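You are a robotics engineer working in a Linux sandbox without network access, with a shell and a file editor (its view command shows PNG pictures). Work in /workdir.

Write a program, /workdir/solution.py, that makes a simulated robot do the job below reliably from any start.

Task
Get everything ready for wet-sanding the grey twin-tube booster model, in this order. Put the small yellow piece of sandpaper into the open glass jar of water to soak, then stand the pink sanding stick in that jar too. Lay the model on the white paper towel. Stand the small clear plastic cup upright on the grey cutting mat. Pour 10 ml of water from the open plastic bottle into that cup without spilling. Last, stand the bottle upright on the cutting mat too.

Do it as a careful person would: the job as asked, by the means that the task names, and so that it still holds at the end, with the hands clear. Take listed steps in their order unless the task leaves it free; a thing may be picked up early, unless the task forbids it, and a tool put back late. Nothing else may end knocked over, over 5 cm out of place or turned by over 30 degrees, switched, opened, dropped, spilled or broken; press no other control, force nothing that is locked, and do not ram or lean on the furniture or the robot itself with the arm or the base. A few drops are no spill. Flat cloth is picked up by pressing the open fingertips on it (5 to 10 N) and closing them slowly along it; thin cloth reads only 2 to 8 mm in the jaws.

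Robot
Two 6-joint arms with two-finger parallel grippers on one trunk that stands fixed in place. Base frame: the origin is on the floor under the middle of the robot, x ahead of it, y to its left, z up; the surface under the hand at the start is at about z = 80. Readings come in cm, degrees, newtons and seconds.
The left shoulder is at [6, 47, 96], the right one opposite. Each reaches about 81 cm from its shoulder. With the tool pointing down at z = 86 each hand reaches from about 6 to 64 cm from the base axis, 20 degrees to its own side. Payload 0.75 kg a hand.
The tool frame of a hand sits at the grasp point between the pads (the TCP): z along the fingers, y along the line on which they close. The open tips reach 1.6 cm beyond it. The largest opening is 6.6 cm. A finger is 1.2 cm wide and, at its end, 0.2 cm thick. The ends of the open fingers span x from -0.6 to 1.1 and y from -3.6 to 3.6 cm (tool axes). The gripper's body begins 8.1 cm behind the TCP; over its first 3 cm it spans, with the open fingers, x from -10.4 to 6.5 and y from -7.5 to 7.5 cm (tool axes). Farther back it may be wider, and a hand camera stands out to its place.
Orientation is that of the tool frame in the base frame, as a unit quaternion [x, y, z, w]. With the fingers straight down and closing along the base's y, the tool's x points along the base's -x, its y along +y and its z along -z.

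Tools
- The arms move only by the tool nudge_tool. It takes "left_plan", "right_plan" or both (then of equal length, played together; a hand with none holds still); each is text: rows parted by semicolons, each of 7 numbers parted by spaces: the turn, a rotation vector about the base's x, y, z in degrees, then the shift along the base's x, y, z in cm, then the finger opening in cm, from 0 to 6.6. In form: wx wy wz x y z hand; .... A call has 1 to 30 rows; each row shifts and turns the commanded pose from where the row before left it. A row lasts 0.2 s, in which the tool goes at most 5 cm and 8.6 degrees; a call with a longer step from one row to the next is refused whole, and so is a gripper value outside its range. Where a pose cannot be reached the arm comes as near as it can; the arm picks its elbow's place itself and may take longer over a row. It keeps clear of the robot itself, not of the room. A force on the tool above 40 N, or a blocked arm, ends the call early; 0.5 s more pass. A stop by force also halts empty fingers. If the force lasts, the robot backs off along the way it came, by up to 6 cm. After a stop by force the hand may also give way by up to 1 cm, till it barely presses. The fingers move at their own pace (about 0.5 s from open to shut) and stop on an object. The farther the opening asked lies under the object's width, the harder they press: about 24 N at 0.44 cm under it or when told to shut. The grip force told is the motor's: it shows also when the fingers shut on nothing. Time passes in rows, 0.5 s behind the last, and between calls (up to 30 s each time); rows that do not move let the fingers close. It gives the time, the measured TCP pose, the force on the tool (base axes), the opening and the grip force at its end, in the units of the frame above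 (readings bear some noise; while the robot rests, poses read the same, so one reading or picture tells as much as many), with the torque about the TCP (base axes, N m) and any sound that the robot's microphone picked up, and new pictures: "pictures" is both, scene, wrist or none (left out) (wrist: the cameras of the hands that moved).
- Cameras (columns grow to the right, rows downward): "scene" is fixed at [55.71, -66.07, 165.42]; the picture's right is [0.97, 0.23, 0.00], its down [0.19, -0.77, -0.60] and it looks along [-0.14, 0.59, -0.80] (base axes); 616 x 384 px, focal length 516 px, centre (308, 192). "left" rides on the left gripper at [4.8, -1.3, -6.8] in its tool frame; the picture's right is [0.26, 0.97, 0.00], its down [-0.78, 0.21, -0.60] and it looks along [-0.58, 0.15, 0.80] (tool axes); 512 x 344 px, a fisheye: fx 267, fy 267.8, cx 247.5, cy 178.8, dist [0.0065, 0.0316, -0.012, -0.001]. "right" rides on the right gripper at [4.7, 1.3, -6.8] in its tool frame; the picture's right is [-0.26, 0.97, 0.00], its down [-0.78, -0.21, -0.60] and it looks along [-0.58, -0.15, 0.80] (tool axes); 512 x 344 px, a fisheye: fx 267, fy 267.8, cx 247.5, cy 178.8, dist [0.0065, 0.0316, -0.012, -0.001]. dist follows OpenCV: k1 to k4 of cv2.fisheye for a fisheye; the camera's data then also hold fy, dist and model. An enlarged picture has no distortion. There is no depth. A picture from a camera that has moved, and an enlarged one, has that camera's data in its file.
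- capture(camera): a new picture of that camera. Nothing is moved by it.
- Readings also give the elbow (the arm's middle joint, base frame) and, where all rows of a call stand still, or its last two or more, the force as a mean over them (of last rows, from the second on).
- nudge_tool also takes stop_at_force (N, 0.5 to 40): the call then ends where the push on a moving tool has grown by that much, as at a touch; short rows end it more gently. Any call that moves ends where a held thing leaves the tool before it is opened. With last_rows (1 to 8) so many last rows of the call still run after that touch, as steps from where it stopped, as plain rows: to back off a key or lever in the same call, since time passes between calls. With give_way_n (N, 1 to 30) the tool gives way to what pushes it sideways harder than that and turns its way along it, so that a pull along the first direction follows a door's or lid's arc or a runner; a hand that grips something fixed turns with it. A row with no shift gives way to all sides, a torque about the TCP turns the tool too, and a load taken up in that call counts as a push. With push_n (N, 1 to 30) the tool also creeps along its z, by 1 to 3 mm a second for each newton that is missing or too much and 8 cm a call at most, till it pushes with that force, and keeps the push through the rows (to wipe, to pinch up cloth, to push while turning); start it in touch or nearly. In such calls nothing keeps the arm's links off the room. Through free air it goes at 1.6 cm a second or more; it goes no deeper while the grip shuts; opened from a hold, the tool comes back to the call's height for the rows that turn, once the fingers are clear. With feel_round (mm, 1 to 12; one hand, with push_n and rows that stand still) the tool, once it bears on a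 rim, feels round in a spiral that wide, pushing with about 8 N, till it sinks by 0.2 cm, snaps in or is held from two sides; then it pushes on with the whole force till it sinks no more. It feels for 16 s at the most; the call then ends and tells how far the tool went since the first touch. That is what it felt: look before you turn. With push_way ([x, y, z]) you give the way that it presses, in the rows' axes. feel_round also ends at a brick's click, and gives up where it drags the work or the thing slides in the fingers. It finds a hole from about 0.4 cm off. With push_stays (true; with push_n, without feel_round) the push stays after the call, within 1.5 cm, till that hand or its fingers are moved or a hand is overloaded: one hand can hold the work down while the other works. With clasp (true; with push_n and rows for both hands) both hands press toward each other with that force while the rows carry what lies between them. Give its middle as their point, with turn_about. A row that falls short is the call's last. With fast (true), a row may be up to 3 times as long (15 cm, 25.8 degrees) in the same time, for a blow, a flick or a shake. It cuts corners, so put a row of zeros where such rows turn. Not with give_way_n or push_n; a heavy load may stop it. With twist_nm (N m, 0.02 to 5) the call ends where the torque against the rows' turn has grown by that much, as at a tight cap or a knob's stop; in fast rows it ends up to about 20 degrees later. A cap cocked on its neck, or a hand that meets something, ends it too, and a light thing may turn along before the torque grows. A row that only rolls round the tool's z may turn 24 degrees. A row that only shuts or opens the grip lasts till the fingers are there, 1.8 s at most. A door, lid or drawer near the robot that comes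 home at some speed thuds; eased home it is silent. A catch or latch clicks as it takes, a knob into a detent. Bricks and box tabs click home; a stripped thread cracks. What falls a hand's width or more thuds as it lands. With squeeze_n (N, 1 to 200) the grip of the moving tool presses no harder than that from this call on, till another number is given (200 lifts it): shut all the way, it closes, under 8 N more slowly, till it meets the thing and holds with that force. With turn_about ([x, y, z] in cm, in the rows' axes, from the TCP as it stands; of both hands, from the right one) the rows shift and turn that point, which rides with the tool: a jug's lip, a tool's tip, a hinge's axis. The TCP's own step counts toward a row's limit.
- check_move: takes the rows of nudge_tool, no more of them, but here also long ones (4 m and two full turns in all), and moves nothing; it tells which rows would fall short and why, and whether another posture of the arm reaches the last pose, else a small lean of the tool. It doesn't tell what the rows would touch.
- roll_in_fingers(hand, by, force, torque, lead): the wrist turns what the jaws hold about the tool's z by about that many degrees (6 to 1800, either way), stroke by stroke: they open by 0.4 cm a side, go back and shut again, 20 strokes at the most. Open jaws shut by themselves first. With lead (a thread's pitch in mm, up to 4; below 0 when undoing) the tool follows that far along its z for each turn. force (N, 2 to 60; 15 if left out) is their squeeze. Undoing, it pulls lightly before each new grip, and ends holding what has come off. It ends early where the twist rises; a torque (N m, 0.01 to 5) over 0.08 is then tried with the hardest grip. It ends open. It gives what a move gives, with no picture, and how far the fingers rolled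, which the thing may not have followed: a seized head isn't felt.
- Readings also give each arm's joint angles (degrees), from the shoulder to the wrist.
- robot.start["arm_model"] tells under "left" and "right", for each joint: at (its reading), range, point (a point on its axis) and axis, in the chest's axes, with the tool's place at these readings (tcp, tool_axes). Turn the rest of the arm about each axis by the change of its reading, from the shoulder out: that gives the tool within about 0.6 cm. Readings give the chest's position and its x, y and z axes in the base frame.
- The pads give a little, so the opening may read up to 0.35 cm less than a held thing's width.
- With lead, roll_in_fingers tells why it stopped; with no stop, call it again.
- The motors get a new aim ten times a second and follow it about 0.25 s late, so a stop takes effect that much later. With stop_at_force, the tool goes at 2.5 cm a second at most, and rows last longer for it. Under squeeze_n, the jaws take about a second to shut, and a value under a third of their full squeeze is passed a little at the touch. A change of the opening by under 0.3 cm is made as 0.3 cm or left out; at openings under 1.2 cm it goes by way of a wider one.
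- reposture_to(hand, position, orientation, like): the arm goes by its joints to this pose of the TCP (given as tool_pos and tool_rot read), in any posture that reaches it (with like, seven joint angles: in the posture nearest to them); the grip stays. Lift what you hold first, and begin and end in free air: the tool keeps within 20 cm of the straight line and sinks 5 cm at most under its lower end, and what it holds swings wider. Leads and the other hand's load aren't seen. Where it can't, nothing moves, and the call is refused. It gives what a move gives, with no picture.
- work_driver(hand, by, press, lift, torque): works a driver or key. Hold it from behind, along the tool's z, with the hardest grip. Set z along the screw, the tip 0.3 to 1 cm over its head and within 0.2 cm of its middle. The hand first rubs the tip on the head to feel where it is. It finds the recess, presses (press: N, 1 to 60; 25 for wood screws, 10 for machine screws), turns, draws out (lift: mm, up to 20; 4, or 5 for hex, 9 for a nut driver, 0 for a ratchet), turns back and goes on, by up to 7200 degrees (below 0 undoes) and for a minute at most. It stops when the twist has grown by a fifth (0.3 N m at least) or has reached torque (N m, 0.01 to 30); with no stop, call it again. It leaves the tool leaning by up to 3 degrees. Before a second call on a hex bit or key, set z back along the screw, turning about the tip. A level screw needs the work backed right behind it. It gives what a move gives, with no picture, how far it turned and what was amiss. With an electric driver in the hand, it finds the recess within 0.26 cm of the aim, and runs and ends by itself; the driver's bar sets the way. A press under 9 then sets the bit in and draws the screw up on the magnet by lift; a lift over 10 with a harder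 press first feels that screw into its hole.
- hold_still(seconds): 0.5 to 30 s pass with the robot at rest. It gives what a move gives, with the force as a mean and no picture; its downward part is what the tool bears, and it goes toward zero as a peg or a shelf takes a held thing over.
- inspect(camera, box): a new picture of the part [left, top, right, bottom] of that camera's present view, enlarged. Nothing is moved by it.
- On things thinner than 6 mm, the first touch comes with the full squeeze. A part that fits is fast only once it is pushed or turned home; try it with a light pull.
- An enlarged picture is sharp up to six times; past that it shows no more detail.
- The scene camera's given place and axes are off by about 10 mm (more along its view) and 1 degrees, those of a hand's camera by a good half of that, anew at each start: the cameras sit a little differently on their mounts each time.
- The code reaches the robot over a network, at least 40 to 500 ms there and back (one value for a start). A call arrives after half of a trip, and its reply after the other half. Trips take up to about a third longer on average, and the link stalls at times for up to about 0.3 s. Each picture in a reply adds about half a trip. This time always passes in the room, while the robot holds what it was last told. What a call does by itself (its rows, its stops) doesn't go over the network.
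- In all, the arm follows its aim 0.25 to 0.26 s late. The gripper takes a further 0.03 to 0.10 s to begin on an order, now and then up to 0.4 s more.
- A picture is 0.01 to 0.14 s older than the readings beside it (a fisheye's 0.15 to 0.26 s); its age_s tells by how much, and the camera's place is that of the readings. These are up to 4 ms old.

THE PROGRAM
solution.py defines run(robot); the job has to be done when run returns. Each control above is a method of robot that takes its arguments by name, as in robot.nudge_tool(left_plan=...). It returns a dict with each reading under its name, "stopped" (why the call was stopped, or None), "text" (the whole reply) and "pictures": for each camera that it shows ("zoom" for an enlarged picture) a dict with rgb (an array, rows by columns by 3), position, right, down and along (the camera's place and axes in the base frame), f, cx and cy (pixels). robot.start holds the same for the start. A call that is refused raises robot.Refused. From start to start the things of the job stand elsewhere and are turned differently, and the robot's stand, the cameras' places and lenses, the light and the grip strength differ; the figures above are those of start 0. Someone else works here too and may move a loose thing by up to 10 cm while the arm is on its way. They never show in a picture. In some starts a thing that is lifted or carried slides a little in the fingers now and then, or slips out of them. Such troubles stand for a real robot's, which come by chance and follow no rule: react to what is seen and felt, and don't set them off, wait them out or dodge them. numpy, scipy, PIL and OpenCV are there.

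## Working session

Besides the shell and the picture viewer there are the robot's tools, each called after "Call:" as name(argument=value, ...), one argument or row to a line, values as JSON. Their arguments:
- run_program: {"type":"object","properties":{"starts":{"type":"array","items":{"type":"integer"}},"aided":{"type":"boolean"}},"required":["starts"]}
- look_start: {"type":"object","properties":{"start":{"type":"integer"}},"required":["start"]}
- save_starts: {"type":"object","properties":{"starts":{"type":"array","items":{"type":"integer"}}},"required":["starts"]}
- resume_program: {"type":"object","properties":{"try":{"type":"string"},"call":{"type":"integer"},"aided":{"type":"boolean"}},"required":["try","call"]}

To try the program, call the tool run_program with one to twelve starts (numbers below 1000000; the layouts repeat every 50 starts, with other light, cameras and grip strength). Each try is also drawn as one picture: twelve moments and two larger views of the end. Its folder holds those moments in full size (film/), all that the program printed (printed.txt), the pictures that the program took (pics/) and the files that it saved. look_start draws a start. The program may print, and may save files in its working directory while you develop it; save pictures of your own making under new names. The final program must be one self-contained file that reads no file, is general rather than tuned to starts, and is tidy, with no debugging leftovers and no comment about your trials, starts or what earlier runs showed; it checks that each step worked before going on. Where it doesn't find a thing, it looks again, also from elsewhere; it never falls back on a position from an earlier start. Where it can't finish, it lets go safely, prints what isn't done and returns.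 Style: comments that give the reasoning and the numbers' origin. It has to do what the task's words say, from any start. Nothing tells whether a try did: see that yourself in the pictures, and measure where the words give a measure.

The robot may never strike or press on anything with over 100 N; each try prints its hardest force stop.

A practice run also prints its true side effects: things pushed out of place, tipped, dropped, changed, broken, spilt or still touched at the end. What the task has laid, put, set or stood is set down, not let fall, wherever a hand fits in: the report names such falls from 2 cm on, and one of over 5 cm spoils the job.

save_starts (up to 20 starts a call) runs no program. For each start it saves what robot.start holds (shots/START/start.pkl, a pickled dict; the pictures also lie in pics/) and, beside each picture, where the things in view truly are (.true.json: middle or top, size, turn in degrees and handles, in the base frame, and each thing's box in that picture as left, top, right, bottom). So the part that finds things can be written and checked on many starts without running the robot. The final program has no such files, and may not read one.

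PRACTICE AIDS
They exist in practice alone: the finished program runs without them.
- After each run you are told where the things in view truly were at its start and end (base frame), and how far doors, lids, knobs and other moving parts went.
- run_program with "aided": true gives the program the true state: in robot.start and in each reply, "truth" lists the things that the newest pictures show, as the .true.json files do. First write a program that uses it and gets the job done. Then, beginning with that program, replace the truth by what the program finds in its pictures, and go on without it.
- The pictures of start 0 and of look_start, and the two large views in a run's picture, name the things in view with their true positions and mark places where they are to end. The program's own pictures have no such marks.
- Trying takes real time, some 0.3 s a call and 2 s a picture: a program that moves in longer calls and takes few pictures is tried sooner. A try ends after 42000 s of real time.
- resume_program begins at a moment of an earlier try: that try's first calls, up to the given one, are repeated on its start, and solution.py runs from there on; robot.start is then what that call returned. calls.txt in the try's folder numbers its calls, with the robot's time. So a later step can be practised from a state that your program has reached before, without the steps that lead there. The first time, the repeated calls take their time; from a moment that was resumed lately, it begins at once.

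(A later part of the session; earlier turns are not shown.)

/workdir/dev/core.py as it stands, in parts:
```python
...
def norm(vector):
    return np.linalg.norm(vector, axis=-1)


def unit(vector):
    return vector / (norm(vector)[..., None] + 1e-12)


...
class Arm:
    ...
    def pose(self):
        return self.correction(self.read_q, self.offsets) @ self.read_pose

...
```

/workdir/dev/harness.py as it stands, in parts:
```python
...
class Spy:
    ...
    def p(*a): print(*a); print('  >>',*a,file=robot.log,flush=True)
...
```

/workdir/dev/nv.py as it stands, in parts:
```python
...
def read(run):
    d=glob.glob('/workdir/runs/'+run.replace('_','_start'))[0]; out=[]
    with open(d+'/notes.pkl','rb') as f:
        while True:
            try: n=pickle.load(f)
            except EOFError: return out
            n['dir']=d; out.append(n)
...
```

```bash
cd /workdir; grep -n -E ">>|stopped|STOP" runs/032_start69/log.txt | cut -c1-220; echo; grep -v "# track" runs/032_start69/log.txt | grep -v inspect | awk '$1>=125 && $1<=176 || /#|>>/' | tail -60 | cut -c1-200; cat runs/032_start69/printed.txt; cat dev/harness.py; cat dev/nv.py
```

```text
31:  >> calibrated on 6 + 6 pictures, to 0.34 px
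122:  >> done: sandpaper into the jar
189:  >> done: sanding stick into the jar
226:148 249.3 real 538 +2.6 nudge_tool  right rows 5 pos [58.45, -9.93, 86.92] F [10.3, 6.3, 2.6] w 0.00 stopped in row 5 (right hand): the held thing left the tool; the commanded pose is now the measured one 
227:  >> trying again, as the right arm was stopped: stopped in row 5 (right hand): the held thing left the tool; the commanded pose is now the measured one
275:  >> the model is 6.1 cm from where it was taken to be
279:  >> trying again, as no hand can get at the model
296:  >> trying again, as no hand can get at the model
313:  >> trying again, as no hand can get at the model
330:  >> giving up, as 4 tries with the model failed

    # own name=sanding stick thing=[25.07 10.35 80.  ]-91 stayed=[25.14 10.42 80.  ]-91/0.66
    # own name=sanding stick thing=[25.07 10.37 80.  ]-91 stayed=[25.1  10.44 80.  ]-91/0.62
    # at name=sanding stick miss=[0.17 0.08 0.09] thing=[25.1  10.38 80.  ]-91
    # width name=sanding stick width=1.65 side=left
    # width name=sanding stick width=1.65 side=left
    # held name=sanding stick thing=[24.79 10.53 83.99]-92 tool=[25.27 15.35 85.95]
    # gauge name=sanding stick thing=[24.79 10.53 83.99]-92 best=[-1.65  7.74] before=0.16 moved=[24.84 12.47 83.57]-92/0.44
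    # width name=sanding stick width=1.65 side=left
    # held name=sanding stick thing=[33.44  0.04 95.67]-81 tool=[32.47  3.67 99.31]
    # gauge name=sanding stick thing=[33.44  0.04 95.67]-81 best=[ 0.24 -1.88] before=0.10 moved=[33.43  0.08 95.33]-81/0.25
    # own name=jar thing=[33.93 -2.57 80.  ] stayed=[34.01 -2.68 80.  ]/0.35
    # over name=sanding stick thing=[33.49  0.37 96.02]-80 tool=[32.49  4.01 99.64] jar=[33.93 -2.57 80.  ] goal=[33.76 -1.6  87.21]
    # in name=sanding stick miss=[ 0.23 -0.03  0.19]
    # stick moved=[33.75 -1.71 87.  ]-78/0.91 best=[102.   28.4]
  >> done: sanding stick into the jar
    # step name=model mat=[ 67.38 -14.84  80.18]
127 217.4 real 495 +3.3 nudge_tool  left rows 16 pos [21.17, 12.66, 112.49] F [2.8, -2.1, -8.0] w 3.65  
128 221.2 real 498 +2.9 nudge_tool  left rows 16 pos [17.07, 32.8, 115.75] F [3.1, -1.9, -6.9] w 3.65  
129 225.9 real 502 +3.8 nudge_tool  right rows 20 pos [37.05, -20.53, 115.75] F [-11.3, -6.2, -8.8] w 3.80  
130 230.3 real 506 +4.0 nudge_tool  right rows 19 pos [55.23, -13.91, 101.99] F [-18.8, -9.1, -4.3] w 3.80  
131 231.0 real 507 +0.7 nudge_tool  right rows 1 pos [55.32, -13.88, 101.96] F [-18.6, -8.8, -5.2] w 3.80  
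    # own name=model thing=[ 60.39 -10.46  80.2 ]54 stayed=[ 60.48 -10.41  80.2 ]54/0.67
135 234.8 real 515 +1.5 nudge_tool  right rows 5 pos [55.17, -13.9, 90.64] F [3.1, 0.4, 6.0] w 3.80  
136 235.5 real 515 +0.7 nudge_tool  right rows 1 pos [55.14, -13.9, 90.51] F [3.4, 1.8, 5.7] w 3.80  
    # own name=model thing=[ 60.47 -10.42  80.2 ]54 stayed=[ 60.51 -10.31  80.2 ]54/0.59
140 239.1 real 523 +1.4 nudge_tool  right rows 4 pos [56.62, -11.94, 86.98] F [-16.6, -10.6, 2.2] w 3.80  
141 239.8 real 524 +1.1 nudge_tool  right rows 1 pos [56.64, -11.91, 86.98] F [-14.2, -10.3, 1.5] w 3.80  
    # own name=model thing=[ 60.43 -10.55  80.2 ]54 stayed=[ 60.43 -10.55  80.2 ]54/0.61
145 243.2 real 531 +1.2 nudge_tool  right rows 4 pos [57.42, -11.08, 84.41] F [-15.4, -11.4, 3.7] w 3.80  
146 244.6 real 533 +1.2 nudge_tool  right rows 4 pos [58.22, -9.89, 82.36] F [-18.2, -11.7, 3.0] w 3.80  
    # at name=model miss=[0.08 0.11 0.09] thing=[ 60.43 -10.55  80.2 ]54
147 246.8 real 535 +2.6 nudge_tool  right rows 6 pos [58.24, -9.76, 82.36] F [-4.2, -2.1, 4.1] w 2.96  
    # width name=model width=2.96 side=right
148 249.3 real 538 +2.6 nudge_tool  right rows 5 pos [58.45, -9.93, 86.92] F [10.3, 6.3, 2.6] w 0.00 stopped in row 5 (right hand): the held thing left the tool; the commanded pose is now the measured
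  >> trying again, as the right arm was stopped: stopped in row 5 (right hand): the held thing left the tool; the commanded pose is now the measured one
149 250.1 real 538 +0.7 nudge_tool  right rows 1 pos [58.45, -9.93, 86.91] F [8.7, 6.1, 2.6] w 0.00  
150 251.7 real 540 +1.2 nudge_tool  right rows 4 pos [58.44, -9.93, 86.89] F [8.6, 5.6, 2.7] w 3.80  
151 253.6 real 542 +1.9 nudge_tool  right rows 7 pos [56.62, -12.61, 94.77] F [20.1, 11.5, -1.9] w 3.80  
152 258.4 real 545 +3.6 nudge_tool  right rows 21 pos [38.9, -19.22, 117.67] F [11.7, 7.8, 7.7] w 3.80  
153 263.2 real 549 +3.5 nudge_tool  right rows 21 pos [18.01, -32.92, 117.66] F [3.1, 7.5, 8.1] w 3.80  
154 264.0 real 549 +0.6 nudge_tool  right rows 1 pos [17.97, -32.95, 117.63] F [4.7, 3.5, 7.6] w 3.80  
157 270.3 real 557 +4.2 nudge_tool  right rows 18 pos [42.58, -18.12, 116.98] F [-10.4, -9.7, -8.9] w 6.61  
158 274.3 real 562 +4.2 nudge_tool  right rows 17 pos [56.93, -8.82, 96.36] F [2.7, 2.5, 6.1] w 6.61  
159 275.0 real 562 +0.9 nudge_tool  right rows 1 pos [56.93, -8.83, 96.31] F [2.2, 3.1, 5.8] w 6.61  
162 282.1 real 571 +5.5 nudge_tool  right rows 25 pos [56.12, -10.65, 102.72] F [-1.9, -1.1, -7.5] w 3.80  
163 287.6 real 575 +4.6 nudge_tool  right rows 25 pos [55.35, -12.0, 102.73] F [12.9, 9.6, 0.1] w 3.80  
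164 293.2 real 580 +4.7 nudge_tool  right rows 25 pos [54.27, -13.11, 103.47] F [22.8, 14.5, 5.4] w 3.80  
165 294.0 real 581 +0.7 nudge_tool  right rows 1 pos [54.27, -13.12, 103.48] F [21.7, 13.6, 5.8] w 3.80  
    # own name=model thing=[59.76 -9.53 80.2 ]53 stayed=[59.8  -9.57 80.2 ]53/0.68
169 297.6 real 588 +1.4 nudge_tool  right rows 5 pos [54.51, -13.07, 91.85] F [1.2, 1.2, 5.9] w 3.80  
170 298.4 real 589 +0.7 nudge_tool  right rows 1 pos [54.5, -13.08, 91.8] F [2.1, 1.3, 6.4] w 3.80  
    # own name=model thing=[59.73 -9.57 80.2 ]53 stayed=[59.73 -9.57 80.2 ]53/0.64
174 302.0 real 597 +1.8 nudge_tool  right rows 5 pos [56.26, -11.11, 88.07] F [-15.9, -11.5, 1.5] w 3.80  
175 302.8 real 598 +0.9 nudge_tool  right rows 1 pos [56.27, -11.08, 88.06] F [-14.7, -10.0, 2.5] w 3.80  
  >> the model is 6.1 cm from where it was taken to be
    # own name=model thing=[65.73 -8.39 80.2 ]51 stayed=[66.   -8.12 80.2 ]51/0.52
  >> trying again, as no hand can get at the model
  >> trying again, as no hand can get at the model
  >> trying again, as no hand can get at the model
  >> giving up, as 4 tries with the model failed
calibrated on 6 + 6 pictures, to 0.34 px
done: sandpaper into the jar
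done: sanding stick into the jar
trying again, as the right arm was stopped: stopped in row 5 (right hand): the held thing left the tool; the commanded pose is now the measured one
the model is 6.1 cm from where it was taken to be
trying again, as no hand can get at the model
trying again, as no hand can get at the model
trying again, as no hand can get at the model
giving up, as 4 tries with the model failed
not done: model onto the towel; cup onto the mat; 10 ml into the cup, bottle onto the mat
"""dev only: runs core.run with notes, truth logging and saved states"""
import core, pickle, time, glob, os, traceback, numpy as np, cv2
from core import *
np.set_printoptions(precision=2,suppress=True,linewidth=200)
LIMIT=16000
class Spy:
    def __init__(s,robot,n=0):
        s._r=robot; s.start=robot.start; s.Refused=robot.Refused; s.n=n; s.T={}; s.pics={}; s.f=open('notes.pkl','wb'); s.t=0; s.log=open('log.txt','w'); s.seen(robot.start); s.t0=time.time()
    def seen(s,r):
        for t in (r.get('truth') or []):
            if 'centre' in t: s.T[t['name']]=t
        s.t=r.get('time',s.t)
        for k,p in (r.get('pictures') or {}).items(): s.pics[key(p['rgb'])]='%03d_%s'%(s.n,k)
    def __getattr__(s,name):
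        fn=getattr(s._r,name)
        def call(**kw):
            if time.time()-s.t0>LIMIT: print('OUT OF REAL TIME',file=s.log,flush=True); raise KeyboardInterrupt
            s.n+=1; t=time.time(); r=fn(**kw); s.seen(r)
            side=[k[:-5] for k in kw if k.endswith('_plan')]; x=''
            if side: k=side[0]; x='%s rows %d pos %s F %s w %.2f'%(k,kw[k+'_plan'].count(';')+1,r[k+'_tool_pos'],r[k+'_force'],r[k+'_gripper_width'])
            extra=[l for l in r.get('text','').split('\n') if 'sound' in l or 'heard' in l]
            print(s.n,'%.1f real %.0f +%.1f'%(s.t,time.time()-s.t0,time.time()-t),name,kw.get('camera',''),x,r.get('stopped') or '',extra or '',file=s.log,flush=True)
            return r
        return call
    def note(s,tag,**kw):
        if 'views' in kw: kw['views']=[replace(v,rgb=s.pics.get(key(v.rgb),v.rgb)) for v in kw['views']]
        pickle.dump(dict(kw,tag=tag,call=s.n,t=s.t,truth=dict(s.T)),s.f); s.f.flush()
        print('    #',tag,' '.join(f'{k}={short(v)}' for k,v in kw.items() if k not in('views','spots')),file=s.log,flush=True)
def key(rgb): return np.asarray(rgb[::37,::41]).astype(np.uint8).tobytes()
def short(v):
    if isinstance(v,Thing): return str(v.pose.p)+('%.0f'%azimuth(v.pose.R[:,0]) if v.turning else '')
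    if isinstance(v,Pose): return str(v.p)
    if isinstance(v,tuple): return '/'.join(short(x) for x in v)
    if isinstance(v,(float,np.floating)): return '%.2f'%v
    return str(v)
def owners(job): return [job.bench,*job.bench.arms]
def save(job,robot):
    for o in owners(job): o.robot=None
    pickle.dump(job,open('state_%03d.pkl'%robot.n,'wb'))
    for o in owners(job): o.robot=robot
def restore(path,robot):
    job=pickle.load(open(path,'rb'))
    for o in owners(job): o.robot=robot
    for n,t in job.things.items():
        for k in KINDS:
            if k.name==n and k.size==t.size: job.things[n]=k.at(t.pose)
    return job
KINDS=(PAPER,FOLDED_PAPER,STICK,TOWEL,MODEL,JAR,CUP,BOTTLE)
def spy(robot,n=0):
    robot=Spy(robot,n); core.note=robot.note
    def p(*a): print(*a); print('  >>',*a,file=robot.log,flush=True)
    core.print=p
    if not hasattr(Job,'_attempt'): Job._attempt=Job.attempt
    def attempt(job,kind,*a):
        save(job,robot); robot.note('step',name=kind.name,mat=job.bench.mat.p); Job._attempt(job,kind,*a)
    Job.attempt=attempt
    return robot
def dry():
    """everything but the water: tilts only to 45 degrees"""
    def run(self,amount):
        held=self.arm.held
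        view,seen,sure=self.cup_view(); self.things[CUP.name]=seen; c=cup_content(view,seen); core.note('level',content=c[0],clear=c[1])
        self.aim_lip(45); self.tilt_to(0,.8); self.arm.held=held; self.poured=amount
    Pour.run=run
def only(count):
    """stop after the first steps"""
    def work(self,left):
        for step in self.steps()[:count]: self.attempt(*step)
        core.note('end')
    Job.work=work
"""show noted views with the fitted outlines: nv.py RUN_START 'python filter on n' cols width"""
from harness import *; from plot import grid
import sys
def read(run):
    d=glob.glob('/workdir/runs/'+run.replace('_','_start'))[0]; out=[]
    with open(d+'/notes.pkl','rb') as f:
        while True:
            try: n=pickle.load(f)
            except EOFError: return out
            n['dir']=d; out.append(n)
import functools
@functools.lru_cache(None)
def files(d):
    calls=[int(l.split()[0]) for l in open(d+'/log.txt') if ' inspect ' in l and l[0].isdigit()]
    return dict(zip(['%03d_zoom'%c for c in calls],sorted(glob.glob(d+'/pics/*_zoom.png'))[-len(calls):]))
def views(n):
    return [replace(v,rgb=cv2.imread(files(n['dir'])[v.rgb])[...,::-1].astype(np.float32)) if isinstance(v.rgb,str) else v for v in n.get('views',[])]
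def bgr(v): return np.ascontiguousarray(np.clip(v.rgb,0,255).astype(np.uint8)[...,::-1])
def draw(im,v,pts,col=(0,0,255),r=1.2):
    for u in v.pixel(np.asarray(pts).reshape(-1,3)):
        if abs(u).max()<5000: cv2.circle(im,(int(round(u[0]*8)),int(round(u[1]*8))),int(r*8),col,-1,cv2.LINE_AA,3)
    return im
def fresh(t):
    return [k for k in KINDS if k.name==t.name and k.size==t.size][0].at(t.pose)
def outline(t): return t.pose.place(np.vstack([e.points for e in fresh(t).outline]))
def tile(im,text,W):
    h,w=im.shape[:2]; s=min(W/w,W*.75/h); im=cv2.resize(im,None,fx=s,fy=s,interpolation=cv2.INTER_AREA); o=np.zeros((int(W*.75)+1,W+1,3),np.uint8); o[:im.shape[0],:im.shape[1]]=im
    cv2.putText(o,text,(4,14),0,.45,(0,0,255),1); return o
def picture(n,v,W,marks=True):
    im=bgr(v)
    for k,c in (('stayed',(0,200,0)),('moved',(0,0,255))):
        if k in n and marks: draw(im,v,outline(n[k][0]),c)
    if 'spots' in n and marks: draw(im,v,n['spots'],(255,0,0),.7)
    return tile(im,'%s %d %s %s'%(n['dir'].split('start')[1],n['call'],n['tag'],n.get('name','')[-6:]),W)
if __name__=='__main__':
    cols,W=int(sys.argv[3]),int(sys.argv[4]); ims=[]
    for run in sys.argv[1].split(','):
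        for n in read(run):
            if eval(sys.argv[2],dict(norm=norm,tag=n['tag'],name=n.get('name',''),call=n['call'],n=n)): ims+=[picture(n,v,W,len(sys.argv)<6) for v in views(n)]
    print(len(ims)); cv2.imwrite('/workdir/dev/m.png',grid(ims[:24],cols))
```

```bash
cd /workdir; grep -v "# track" runs/032_start72/log.txt | grep -E "#|>>" | tail -70 | cut -c1-200; ls runs/032_start72 runs/032_start69
```

```text
    # at name=bottle miss=[ 0.13 -0.12 -0.16] thing=[40.06  7.35 80.  ]
    # width name=bottle width=5.39 side=right
    # width name=bottle width=5.39 side=right
    # held name=bottle thing=[39.79  7.61 84.52] tool=[40.28  7.75 91.61]
    # gauge name=bottle thing=[39.79  7.61 84.52] best=[0.   0.36] before=0.80 moved=[39.79  7.61 84.52]/0.84
    # width name=bottle width=5.28 side=right
    # held name=bottle thing=[54.15 -4.94 84.28] tool=[54.58 -4.97 91.38]
    # gauge name=bottle thing=[54.15 -4.94 84.28] best=[-0.43 -2.36] before=0.00 moved=[54.17 -4.96 83.85]/0.90
    # own name=cup thing=[ 59.07 -11.17  80.2 ] stayed=[ 59.15 -11.43  80.2 ]/0.57
    # level thing=[ 59.19 -11.46  80.2 ] level=1.18 content=8.94 clear=0.25 tilt=0.00
  >> trying again, as the water in the cup is not to be seen as it was
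    # width name=bottle width=5.28 side=right
    # held name=bottle thing=[40.29  7.2  84.32] tool=[40.95  7.61 91.81]
    # gauge name=bottle thing=[40.29  7.2  84.32] best=[0.   0.39] before=0.73 moved=[40.29  7.2  84.32]/0.85
    # down name=bottle miss=[ 0.07 -0.25  0.03]
    # own name=bottle thing=[40.13  7.05 80.  ] stayed=[40.13  7.05 80.  ]/0.00
    # own name=bottle thing=[40.13  7.05 80.  ] stayed=[39.68  6.6  80.  ]/0.71
    # own name=bottle thing=[40.12  7.06 80.  ] stayed=[39.89  6.73 80.  ]/0.77
    # at name=bottle miss=[0.17 0.07 0.17] thing=[40.11  6.88 80.  ]
    # width name=bottle width=5.37 side=right
    # width name=bottle width=5.37 side=right
    # held name=bottle thing=[39.68  6.47 83.72] tool=[40.43  6.87 91.14]
    # gauge name=bottle thing=[39.68  6.47 83.72] best=[0.   0.39] before=0.78 moved=[39.68  6.47 83.72]/0.89
    # width name=bottle width=5.37 side=right
    # held name=bottle thing=[54.39 -5.04 84.21] tool=[55.01 -5.02 91.66]
    # gauge name=bottle thing=[54.39 -5.04 84.21] best=[0.07 0.  ] before=0.92 moved=[54.39 -5.04 84.29]/0.92
    # own name=cup thing=[ 59.11 -11.16  80.2 ] stayed=[ 59.11 -11.44  80.2 ]/0.56
    # level thing=[ 59.12 -11.44  80.2 ] level=1.20 content=9.13 clear=0.28 tilt=0.00
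  >> trying again, as the water in the cup is not to be seen as it was
    # width name=bottle width=5.37 side=right
    # held name=bottle thing=[40.41  6.71 83.98] tool=[40.98  7.13 91.42]
    # gauge name=bottle thing=[40.41  6.71 83.98] best=[0.   0.39] before=0.77 moved=[40.41  6.71 83.98]/0.88
    # down name=bottle miss=[0.18 0.06 0.03]
    # own name=bottle thing=[40.41  7.1  80.  ] stayed=[40.41  7.1  80.  ]/0.00
    # own name=bottle thing=[40.41  7.1  80.  ] stayed=[40.01  6.73 80.  ]/0.75
    # own name=bottle thing=[40.39  7.06 80.  ] stayed=[40.21  6.84 80.  ]/0.75
    # at name=bottle miss=[ 0.31 -0.03 -0.01] thing=[40.35  6.91 80.  ]
    # width name=bottle width=5.32 side=right
    # width name=bottle width=5.32 side=right
    # held name=bottle thing=[39.93  6.93 83.99] tool=[40.71  7.19 91.22]
    # gauge name=bottle thing=[39.93  6.93 83.99] best=[0.   0.39] before=0.62 moved=[39.93  6.93 83.99]/0.86
    # width name=bottle width=5.32 side=right
    # held name=bottle thing=[54.31 -4.86 84.48] tool=[54.91 -4.92 91.73]
    # gauge name=bottle thing=[54.31 -4.86 84.48] best=[0. 0.] before=0.91 moved=[54.31 -4.86 84.48]/0.91
    # own name=cup thing=[ 59.12 -11.14  80.2 ] stayed=[ 59.15 -11.4   80.2 ]/0.53
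    # level thing=[ 59.15 -11.39  80.2 ] level=1.20 content=9.06 clear=0.29 tilt=0.00
  >> trying again, as the water in the cup is not to be seen as it was
    # width name=bottle width=5.32 side=right
    # held name=bottle thing=[40.57  6.91 84.27] tool=[41.24  7.2  91.51]
    # gauge name=bottle thing=[40.57  6.91 84.27] best=[0. 0.] before=0.87 moved=[40.57  6.91 84.27]/0.87
    # down name=bottle miss=[0.19 0.12 0.12]
    # own name=bottle thing=[40.72  7.06 80.  ] stayed=[40.72  7.06 80.  ]/0.00
    # own name=bottle thing=[40.72  7.06 80.  ] stayed=[40.35  6.76 80.  ]/0.75
    # own name=bottle thing=[40.69  7.07 80.  ] stayed=[40.5   6.84 80.  ]/0.77
    # at name=bottle miss=[0.26 0.2  0.33] thing=[40.65  6.91 80.  ]
    # width name=bottle width=5.24 side=right
    # width name=bottle width=5.24 side=right
    # held name=bottle thing=[40.38  6.52 83.38] tool=[41.16  7.05 90.96]
    # gauge name=bottle thing=[40.38  6.52 83.38] best=[0.16 0.39] before=0.51 moved=[40.38  6.53 83.54]/0.87
    # width name=bottle width=5.24 side=right
    # held name=bottle thing=[54.21 -4.62 84.54] tool=[54.89 -4.5  91.99]
    # gauge name=bottle thing=[54.21 -4.62 84.54] best=[0.   0.36] before=0.93 moved=[54.21 -4.62 84.54]/0.93
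    # own name=cup thing=[ 59.15 -11.16  80.2 ] stayed=[ 59.15 -11.42  80.2 ]/0.58
    # level thing=[ 59.15 -11.39  80.2 ] level=1.23 content=9.34 clear=0.31 tilt=0.00
  >> trying again, as the water in the cup is not to be seen as it was
    # width name=bottle width=5.24 side=right
    # held name=bottle thing=[40.69  7.07 84.19] tool=[41.24  7.55 91.63]
    # gauge name=bottle thing=[40.69  7.07 84.19] best=[-0.07  0.  ] before=0.86 moved=[40.69  7.07 84.12]/0.87
    # down name=bottle miss=[0.3  0.25 0.37]
  >> giving up, as 4 tries with the bottle failed
runs/032_start69:
calls.txt
film
film.png
log.txt
notes.pkl
pics
printed.txt
solution.py
state_042.pkl
state_087.pkl
state_126.pkl

runs/032_start72:
calls.txt
film
film.png
log.txt
notes.pkl
pics
printed.txt
solution.py
state_042.pkl
state_081.pkl
state_118.pkl
state_192.pkl
state_229.pkl
```

```bash
cd /workdir/dev; python3 nv.py 032_72,032_78,032_84 "tag=='level' and n['tilt']==0" 3 480 no; cat y3.py
```

```text
6
from nv import *
for s in (0,3,7,9,12,13,14,15,16,18):
    ns=read('022_%d'%s); o=[]
    for n in ns:
        if n['tag']=='dip': o.append('%.1f/%.1fs:%.1f'%(n['peak'],n['seconds'],n['gain']))
    print(s,' '.join(o[-14:]), 't=%.0f'%ns[-1]['t'])
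print(ns[-1]['truth'].keys()); 
for k,v in ns[-1]['truth'].items():
    if 'cup' in k or 'bottle' in k: print(k,v)
```

View /workdir/dev/m.png

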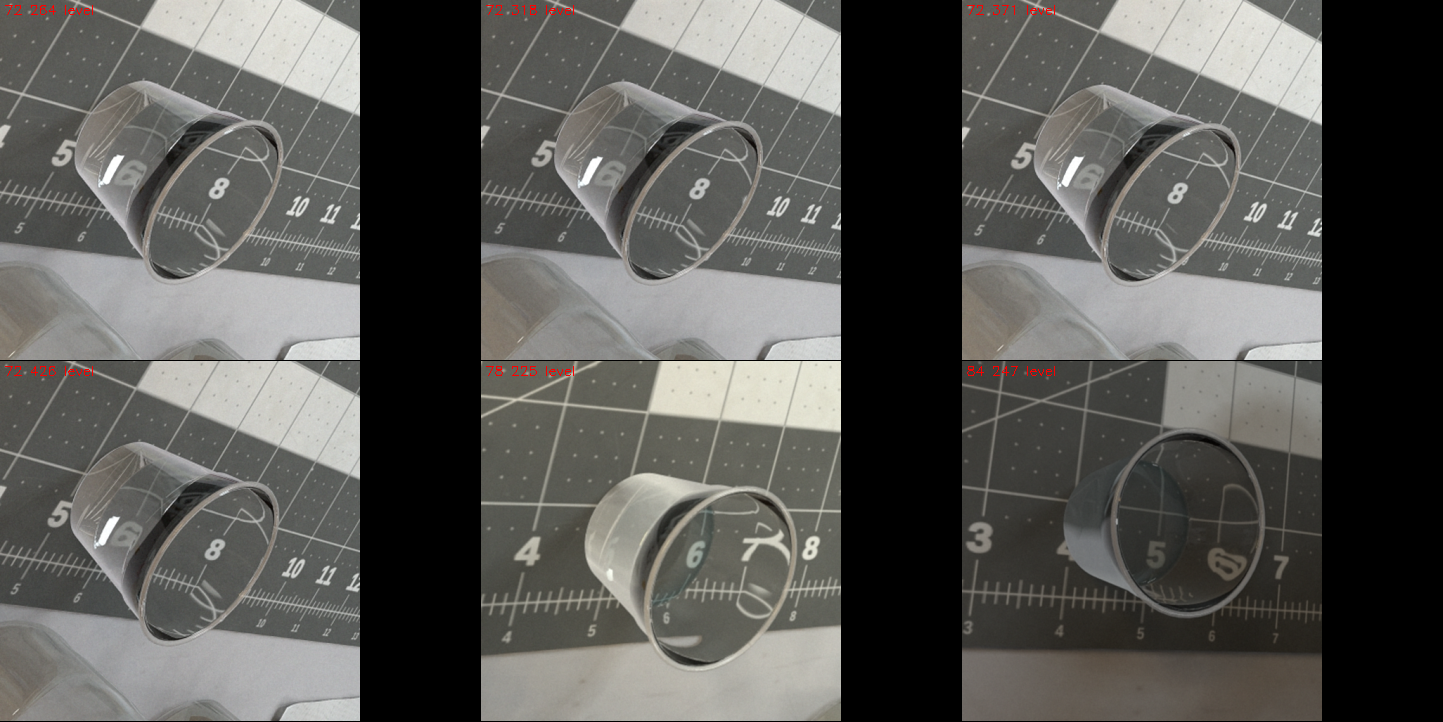

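```bash
cd /workdir/dev; cat > y4.py <<'E'
from nv import *
for run in sys.argv[1].split(','):
    ns=read(run); o=[]; lv=[n for n in ns if n['tag']=='level']
    if not lv: continue
    v=lv[0]['views'][0]; c=lv[0]['thing']; s=c.pose.p+1.5*UP-v.pose.p
    for n in ns:
        if n['tag']=='dip': o.append('%.1f:%.1f'%(n['peak'],n['gain']))
    print(run,'cup',c.pose.p[:2],'slant %.0f d %.0f clear %.2f-%.2f before %.1f'%(np.degrees(np.arccos(-unit(s)[2])),norm(s),min(n['clear'] for n in lv),max(n['clear'] for n in lv),lv[0]['content']),'n',len(o),'|',' '.join(o[-10:]), 't=%.0f'%ns[-1]['t'])
E
python3 y4.py $(for s in 70 71 72 73 74 75 76 78 80 81 84; do echo -n 032_$s,; done | sed 's/,$//'); cat off.py t3.py; nproc
```

```text
032_70 cup [55.42  2.66] slant 27 d 27 clear 0.87-0.92 before 10.2 n 30 | 83.4:-0.0 84.5:0.0 85.5:-0.0 86.6:1.1 86.9:-0.1 87.9:3.7 87.6:0.5 88.0:2.0 88.1:1.2 88.1:2.1 t=562
032_71 cup [54.17  4.38] slant 27 d 26 clear 0.83-0.90 before 10.3 n 28 | 81.1:-0.0 82.3:-0.2 83.4:-0.0 84.5:-0.0 85.5:0.4 86.6:2.6 86.5:1.3 86.8:2.1 86.9:0.3 87.2:3.4 t=523
032_72 cup [ 59.19 -11.46] slant 56 d 34 clear 0.25-0.31 before 8.9 n 0 |  t=665
032_73 cup [ 53.51 -10.17] slant 31 d 28 clear 0.94-0.96 before 10.1 n 33 | 86.6:0.3 87.6:0.2 88.6:2.5 88.6:1.4 88.8:1.4 89.1:1.4 89.3:2.2 89.1:0.3 89.3:0.7 89.3:1.0 t=870
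032_74 cup [55.54 -7.  ] slant 40 d 34 clear 0.90-0.92 before 9.7 n 29 | 82.3:-0.1 83.4:0.0 84.5:0.0 85.5:-0.0 86.6:0.3 87.6:2.3 87.6:1.3 87.9:1.3 88.2:0.7 88.6:3.9 t=576
032_75 cup [55.46  7.49] slant 27 d 27 clear 0.80-0.96 before 10.6 n 29 | 82.3:0.0 83.4:-0.0 84.5:-0.0 85.5:0.0 86.6:2.4 86.6:1.7 86.8:2.1 86.8:1.7 86.9:0.6 87.1:1.5 t=521
032_76 cup [59.43 -8.48] slant 31 d 25 clear 0.94-0.96 before 10.2 n 36 | 89.6:0.0 90.6:-0.0 91.6:0.0 92.6:0.7 93.6:1.4 93.8:0.9 94.2:2.2 94.2:1.1 94.6:2.4 94.2:1.3 t=664
032_78 cup [ 53.77 -10.11] slant 45 d 32 clear 0.76-0.92 before 10.1 n 33 | 86.6:0.0 87.6:0.0 88.6:0.5 89.6:2.2 89.6:0.2 90.0:1.9 90.1:2.0 90.2:-0.1 90.6:0.7 91.0:5.4 t=621
032_80 cup [53.86  3.53] slant 30 d 26 clear 0.56-0.95 before 10.3 n 33 | 85.2:-0.0 86.2:0.0 86.6:0.1 86.9:-0.2 87.9:0.0 88.9:3.0 88.8:0.9 89.1:2.0 89.2:0.9 89.5:1.9 t=706
032_81 cup [58.53 -7.43] slant 43 d 33 clear 0.86-0.94 before 10.2 n 37 | 90.6:0.2 91.6:-0.0 92.6:0.1 93.6:0.4 94.6:3.2 94.4:0.7 94.8:0.7 95.2:1.5 95.4:1.9 95.1:1.3 t=590
032_84 cup [58.65 -8.29] slant 34 d 27 clear 0.86-0.95 before 10.3 n 33 | 86.6:-0.0 87.6:-0.1 88.6:1.9 88.7:2.8 88.6:0.7 89.0:2.0 89.1:0.3 89.5:0.8 89.6:0.7 89.7:2.4 t=553
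"""offline bench from the saved truth (no robot)"""
from aid import *
import json
class Fake:
    """perfect tracking of the commanded pose"""
    class Refused(Exception): pass
    def __init__(s,st):
        s.start=st; s.arms={k:Arm(s,k) for k in ('left','right')}; s.cmd={k:a.tool(a.read_q) for k,a in s.arms.items()}; s.w=dict(left=6.6,right=6.6); s.t=0; s.trace=[]
    def reply(s):
        r=dict(time=s.t,stopped=None,pictures={})
        for k,a in s.arms.items():
            j=np.zeros(7); j[JOINTS]=a.solve(s.cmd[k])*a.signs; assert np.isfinite(j).all(),'aim out of reach'
            r.update({k+'_joint angles':j,k+'_tool_pos':s.cmd[k].p,k+'_tool_rot':Rotation.from_matrix(s.cmd[k].R).as_quat(),k+'_gripper_width':s.w[k],k+'_force':[0,0,0]})
        return r
    def nudge_tool(s,**kw):
        for k in s.arms:
            for row in (kw[k+'_plan'].split(';') if k+'_plan' in kw else []):
                v=np.array(row.split(),float); P=s.cmd[k]; s.cmd[k]=Pose(P.p+v[3:6],turn(v[:3])@P.R); s.w[k]=v[6]; s.t+=.2; s.trace.append((k,s.cmd[k]))
        s.t+=.7; return s.reply()
    def reposture_to(s,hand,position,orientation,like):
        s.cmd[hand]=Pose(np.array(position),Rotation.from_quat(orientation).as_matrix()); s.t+=2; return s.reply()
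    def hold_still(s,seconds): s.t+=seconds; return s.reply()
_st=None
def truth(s):
    T={}
    for c in ['left','right','scene']:
        for t in json.load(open(f'/workdir/shots/{s}/pics/000_{c}.true.json'))['things']:
            if 'centre' in t: T[t['name']]=t
    return T
def offline(s):
    global _st
    if _st is None:
        with open('/workdir/runs/009_start3/log.pkl','rb') as f: _st=pickle.load(f)[3]
    r=Fake(_st); T=truth(s)
    b=Bench.__new__(Bench); b.robot=r; b.left,b.right=b.arms=Arm(r,'left'),Arm(r,'right')
    c=np.array(T['twin booster model']['centre'])+[6.9,-4.6,0]; b.mat=flat_pose(c[0],c[1],80.2)
    I=flat_pose(0,0,0); b.things={k.name:true_thing(I,T[n]) for n,k in NAMES.items() if n in T and k is not TOWEL}
    b.towel=TOWEL.at(flat_pose(c[0]-26.2,c[1]-22.1,80,93.5))
    for a in b.arms: a.leads=lambda q:np.zeros((2,6)); a.reposture(b.parked(a))
    return b
from off import *
import time,sys
lean=lambda P:int(np.degrees(np.arccos(-P.R[2,2])).round())
def pick(P,kind,gr,goal,tag=''):
    b=P.bench; t=b.things[kind.name]; t0=time.process_time()
    w0,a,h=P.choose(t,gr,goal)
    if a is None:
        if kind.profile and not tag: return pick(P,kind,gr,P.relay_goal(t,gr,goal),'RELAY ')+pick(P,kind,gr,goal,' ')
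        raise Trouble(kind.name)
    g=t.pose@h; q=a.solve(g)
    c=b.comfort(a,[(g[None].backed(k),gr.opening,None,[t.name,BENCH]) for k in (0,3,6,10)])[0]
    G,w=goal(a,h,q); x=''
    if kind is BOTTLE and 'R' not in tag:
        (tw,tt),w2=P.pour_goal(a,h,q); x=f'pour {tw:.0f} {wrap(tt+azimuth(h.R[:,2])):.0f} w{w2:.1f}'
    if kind is not MODEL: P.vacant.append(t.pose.p)
    if kind is PAPER: del b.things[kind.name]
    else: b.things[kind.name]=kind.at(G)
    return f'{tag}{kind.name[-5:]} {a.side[0]}{lean(g):2d} c{c:.1f} w{w:.1f} {(G.p-b.mat.p)[:2].round() if kind in (CUP,BOTTLE) else ""}{x} {time.process_time()-t0:.0f}s| '
for s in eval(sys.argv[1]):
    b=offline(s); P=Planner(b); b.things[TOWEL.name]=b.towel; o=''
    for k,gr,goal in ((PAPER,paper_grasps(),P.paper_goal),(STICK,stick_grasps(),P.stick_goal),(MODEL,model_grasps(),P.model_goal),(CUP,cup_grasps(),None),(BOTTLE,bottle_grasps(),P.pour_and_stand)):
        try: o+=pick(P,k,gr,goal or P.cup_goal())
        except (Trouble,KeyError) as e: o+='!!'+str(e)+' | '
    print(s,o,flush=True)
2
```

```bash
cd /workdir; for s in 70 71 73 74 75 76 78 80 81 84; do echo "== $s"; cat runs/032_start$s/printed.txt | grep -v "^done"; done
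```

```text
== 70
calibrated on 6 + 6 pictures, to 0.32 px
poured 10.4 ml
== 71
calibrated on 6 + 6 pictures, to 0.26 px
poured 10.1 ml
== 73
calibrated on 5 + 6 pictures, to 0.26 px
poured 10.2 ml
== 74
calibrated on 5 + 6 pictures, to 0.33 px
poured 9.9 ml
== 75
calibrated on 6 + 6 pictures, to 0.31 px
poured 9.7 ml
== 76
calibrated on 5 + 6 pictures, to 0.35 px
poured 10.3 ml
== 78
calibrated on 5 + 6 pictures, to 0.25 px
poured 12.2 ml
== 80
calibrated on 5 + 5 pictures, to 0.34 px
poured 9.5 ml
== 81
calibrated on 5 + 6 pictures, to 0.28 px
poured 10.2 ml
the bottle is 1.7 cm from where it was taken to be
== 84
calibrated on 6 + 6 pictures, to 0.36 px
poured 11.3 ml
```

```bash
cd /workdir; for s in 78 74; do grep -E "# (ring|dip|level)|nudge" runs/032_start$s/log.txt | grep -B42 -A3 "$(grep '# dip' runs/032_start$s/log.txt | tail -1 | sed 's/^ *//')" | sed -E 's/thing=\[[^]]*\]//; s/real [0-9]+ \+[0-9.]+ nudge_tool//' | cut -c1-150; echo; done
```

```text
310 540.3   right rows 3 pos [46.65, -3.46, 86.17] F [-1.1, 2.2, -8.7] w 5.44  
    # ring  moved=[40.54  0.57 85.29]/0.62 best=[-0.09 -0.09] miss=0.30 tilt=83.22
312 543.8   right rows 10 pos [46.83, -3.4, 86.48] F [-2.1, -0.3, -9.0] w 5.44  
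    # level  level=1.25 content=9.55 clear=0.77 tilt=83.08
    # dip peak=86.58 gain=0.02 poured=-0.55
    # ring  moved=[40.73  0.56 85.59]/0.59 best=[-0.   -0.09] miss=0.28 tilt=83.08
315 547.6   right rows 10 pos [46.92, -3.32, 86.73] F [3.3, 2.8, -6.6] w 5.44  
    # level  level=1.26 content=9.58 clear=0.76 tilt=83.08
    # dip peak=87.59 gain=0.04 poured=-0.52
317 549.1   right rows 1 pos [47.02, -3.21, 86.75] F [-12.9, -10.5, 1.2] w 5.44  
    # ring  moved=[41.    0.95 86.04]/0.50 best=[0.09 0.18] miss=0.28 tilt=84.78
319 552.5   right rows 10 pos [47.04, -3.08, 86.7] F [-0.1, -0.2, 2.6] w 5.44  
    # level  level=1.31 content=10.07 clear=0.78 tilt=85.09
    # dip peak=88.59 gain=0.49 poured=-0.03
    # ring  moved=[41.01  0.99 86.03]/0.48 best=[-0.   -0.09] miss=0.31 tilt=85.12
322 556.5   right rows 10 pos [47.09, -3.09, 86.66] F [-4.2, -3.2, 2.2] w 5.44  
    # level  level=1.55 content=12.29 clear=0.90 tilt=85.09
    # dip peak=89.59 gain=2.22 poured=2.19
    # ring  moved=[41.08  1.01 86.02]/0.46 best=[-0. -0.] miss=0.32 tilt=85.33
325 560.4   right rows 10 pos [47.1, -3.09, 86.63] F [-5.9, -5.5, 1.3] w 5.44  
    # level  level=1.57 content=12.49 clear=0.90 tilt=85.09
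    # dip peak=89.63 gain=0.20 poured=2.39
    # ring  moved=[41.09  1.1  85.99]/0.46 best=[-0.    0.09] miss=0.36 tilt=85.33
328 564.2   right rows 10 pos [47.14, -3.04, 86.64] F [-6.8, -5.0, 2.0] w 5.44  
    # level  level=1.77 content=14.35 clear=0.92 tilt=85.09
    # dip peak=90.00 gain=1.86 poured=4.25
    # ring  moved=[41.03  0.96 85.99]/0.46 best=[-0.09 -0.18] miss=0.29 tilt=85.28
331 568.2   right rows 10 pos [47.09, -3.08, 86.55] F [-2.4, -1.6, 0.5] w 5.44  
    # level  level=1.97 content=16.38 clear=0.91 tilt=85.09
    # dip peak=90.13 gain=2.03 poured=6.28
    # ring  moved=[40.99  0.94 85.92]/0.45 best=[-0. -0.] miss=0.21 tilt=85.46
334 572.0   right rows 10 pos [47.06, -3.07, 86.5] F [5.2, 3.8, 1.4] w 5.44  
    # level  level=1.95 content=16.24 clear=0.91 tilt=85.09
    # dip peak=90.22 gain=-0.14 poured=6.14
    # ring  moved=[40.95  0.93 85.87]/0.47 best=[-0. -0.] miss=0.20 tilt=85.46
337 576.0   right rows 10 pos [47.04, -3.13, 86.4] F [-6.9, -3.3, 1.5] w 5.44  
    # level  level=2.02 content=16.95 clear=0.91 tilt=85.09
    # dip peak=90.56 gain=0.71 poured=6.85
339 577.7   right rows 2 pos [46.83, -3.1, 87.08] F [-0.1, 1.6, -10.3] w 5.44  
    # ring  moved=[40.7   0.87 86.66]/0.43 best=[-0. -0.] miss=0.04 tilt=87.42
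341 581.1   right rows 10 pos [46.95, -3.07, 87.35] F [-0.1, -0.6, -7.7] w 5.44  
    # level  level=2.52 content=22.34 clear=0.92 tilt=87.47
    # dip peak=90.97 gain=5.39 poured=12.24
343 587.1   right rows 23 pos [47.54, -3.95, 88.35] F [0.4, -1.9, -10.8] w 5.44  
344 592.7   right rows 23 pos [48.54, -4.87, 91.13] F [-7.1, -15.0, 3.7] w 5.42  
345 599.2   left rows 27 pos [18.38, 32.88, 116.27] F [7.8, -3.1, 9.5] w 6.59  

    # ring  moved=[44.51  6.02 84.9 ]/0.35 best=[-0.18  0.09] miss=0.16 tilt=78.68
307 500.8   right rows 10 pos [50.34, 1.02, 86.47] F [14.0, 13.1, -6.8] w 5.19  
    # level  level=1.27 content=9.71 clear=0.92 tilt=78.77
    # dip peak=82.27 gain=-0.05 poured=0.04
    # ring  moved=[44.54  5.94 85.01]/0.36 best=[-0.   -0.13] miss=0.21 tilt=79.03
310 504.4   right rows 10 pos [50.36, 0.98, 86.57] F [12.2, 12.8, -6.3] w 5.19  
    # level  level=1.27 content=9.72 clear=0.92 tilt=78.77
    # dip peak=83.38 gain=0.01 poured=0.05
312 506.1   right rows 3 pos [50.31, 1.0, 86.05] F [0.1, 1.7, 4.0] w 5.19  
    # ring  moved=[44.4  6.  84.9]/0.38 best=[-0.    0.09] miss=0.16 tilt=80.99
314 509.3   right rows 10 pos [50.21, 0.88, 85.64] F [-4.4, -3.0, 3.3] w 5.19  
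    # level  level=1.27 content=9.74 clear=0.91 tilt=80.98
    # dip peak=84.48 gain=0.03 poured=0.08
    # ring  moved=[44.37  5.94 84.55]/0.38 best=[0.09 0.05] miss=0.16 tilt=81.27
317 513.0   right rows 10 pos [50.21, 0.8, 85.5] F [-6.0, -5.8, 0.5] w 5.19  
    # level  level=1.27 content=9.72 clear=0.92 tilt=80.98
    # dip peak=85.54 gain=-0.03 poured=0.05
319 514.8   right rows 3 pos [50.31, 0.96, 85.93] F [9.0, 10.4, -8.7] w 5.19  
    # ring  moved=[44.38  6.   85.1 ]/0.41 best=[-0.09 -0.09] miss=0.19 tilt=83.10
321 518.0   right rows 10 pos [50.24, 0.8, 85.91] F [3.9, 3.4, -8.1] w 5.19  
    # level  level=1.31 content=10.02 clear=0.91 tilt=83.08
    # dip peak=86.58 gain=0.31 poured=0.35
    # ring  moved=[44.31  5.84 85.11]/0.42 best=[-0. -0.] miss=0.33 tilt=83.22
324 521.5   right rows 10 pos [50.29, 0.79, 86.06] F [4.2, 5.2, -7.5] w 5.19  
    # level  level=1.56 content=12.34 clear=0.91 tilt=83.08
    # dip peak=87.59 gain=2.32 poured=2.67
    # ring  moved=[44.34  5.82 85.24]/0.43 best=[-0. -0.] miss=0.28 tilt=83.11
327 525.1   right rows 10 pos [50.34, 0.85, 86.24] F [5.7, 6.4, -6.7] w 5.19  
    # level  level=1.69 content=13.62 clear=0.91 tilt=83.08
    # dip peak=87.61 gain=1.28 poured=3.96
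    # ring  moved=[44.51  5.91 85.45]/0.43 best=[ 0.09 -0.  ] miss=0.18 tilt=83.39
330 528.6   right rows 10 pos [50.36, 0.9, 86.35] F [11.5, 11.0, -6.2] w 5.19  
    # level  level=1.82 content=14.90 clear=0.91 tilt=83.08
    # dip peak=87.89 gain=1.27 poured=5.23
    # ring  moved=[44.4   5.83 85.54]/0.42 best=[-0.09 -0.09] miss=0.21 tilt=83.24
333 532.3   right rows 10 pos [50.37, 0.81, 86.41] F [4.6, 4.1, -7.8] w 5.19  
    # level  level=1.89 content=15.63 clear=0.91 tilt=83.08
    # dip peak=88.17 gain=0.73 poured=5.96
335 533.9   right rows 2 pos [50.69, 1.19, 87.36] F [-6.9, -5.0, -6.4] w 5.19  
    # ring  moved=[44.85  6.27 86.8 ]/0.46 best=[0.09 0.09] miss=0.32 tilt=85.02
337 537.0   right rows 10 pos [50.82, 1.27, 87.61] F [2.2, 2.4, -5.7] w 5.19  
    # level  level=2.27 content=19.57 clear=0.92 tilt=85.08
    # dip peak=88.58 gain=3.94 poured=9.90
339 541.6   right rows 17 pos [50.51, 0.59, 88.44] F [0.4, -2.0, -10.2] w 5.19  
340 545.8   right rows 17 pos [50.64, 0.78, 92.19] F [-11.1, -22.7, 2.1] w 5.17  
341 550.6   left rows 20 pos [36.27, 15.56, 116.76] F [13.0, -8.0, 6.8] w 6.60  
```

```bash
cd /workdir; tail -5 runs/032_start78/calls.txt | cut -c1-300; grep -n "nudge" runs/032_start78/calls.txt | sed -n '150,152p' | cut -c1-600; ls runs/032_start78/pics | tail -5
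```

```text
356 621.0 s inspect
357 621.9 s inspect
358 623.3 s inspect
359 624.5 s inspect
360 625.5 s inspect
248:248 457.4 s nudge_tool
250:250 459.4 s nudge_tool
252:252 462.7 s nudge_tool
401_zoom.png
402_zoom.json
402_zoom.png
404_zoom.json
404_zoom.png
```

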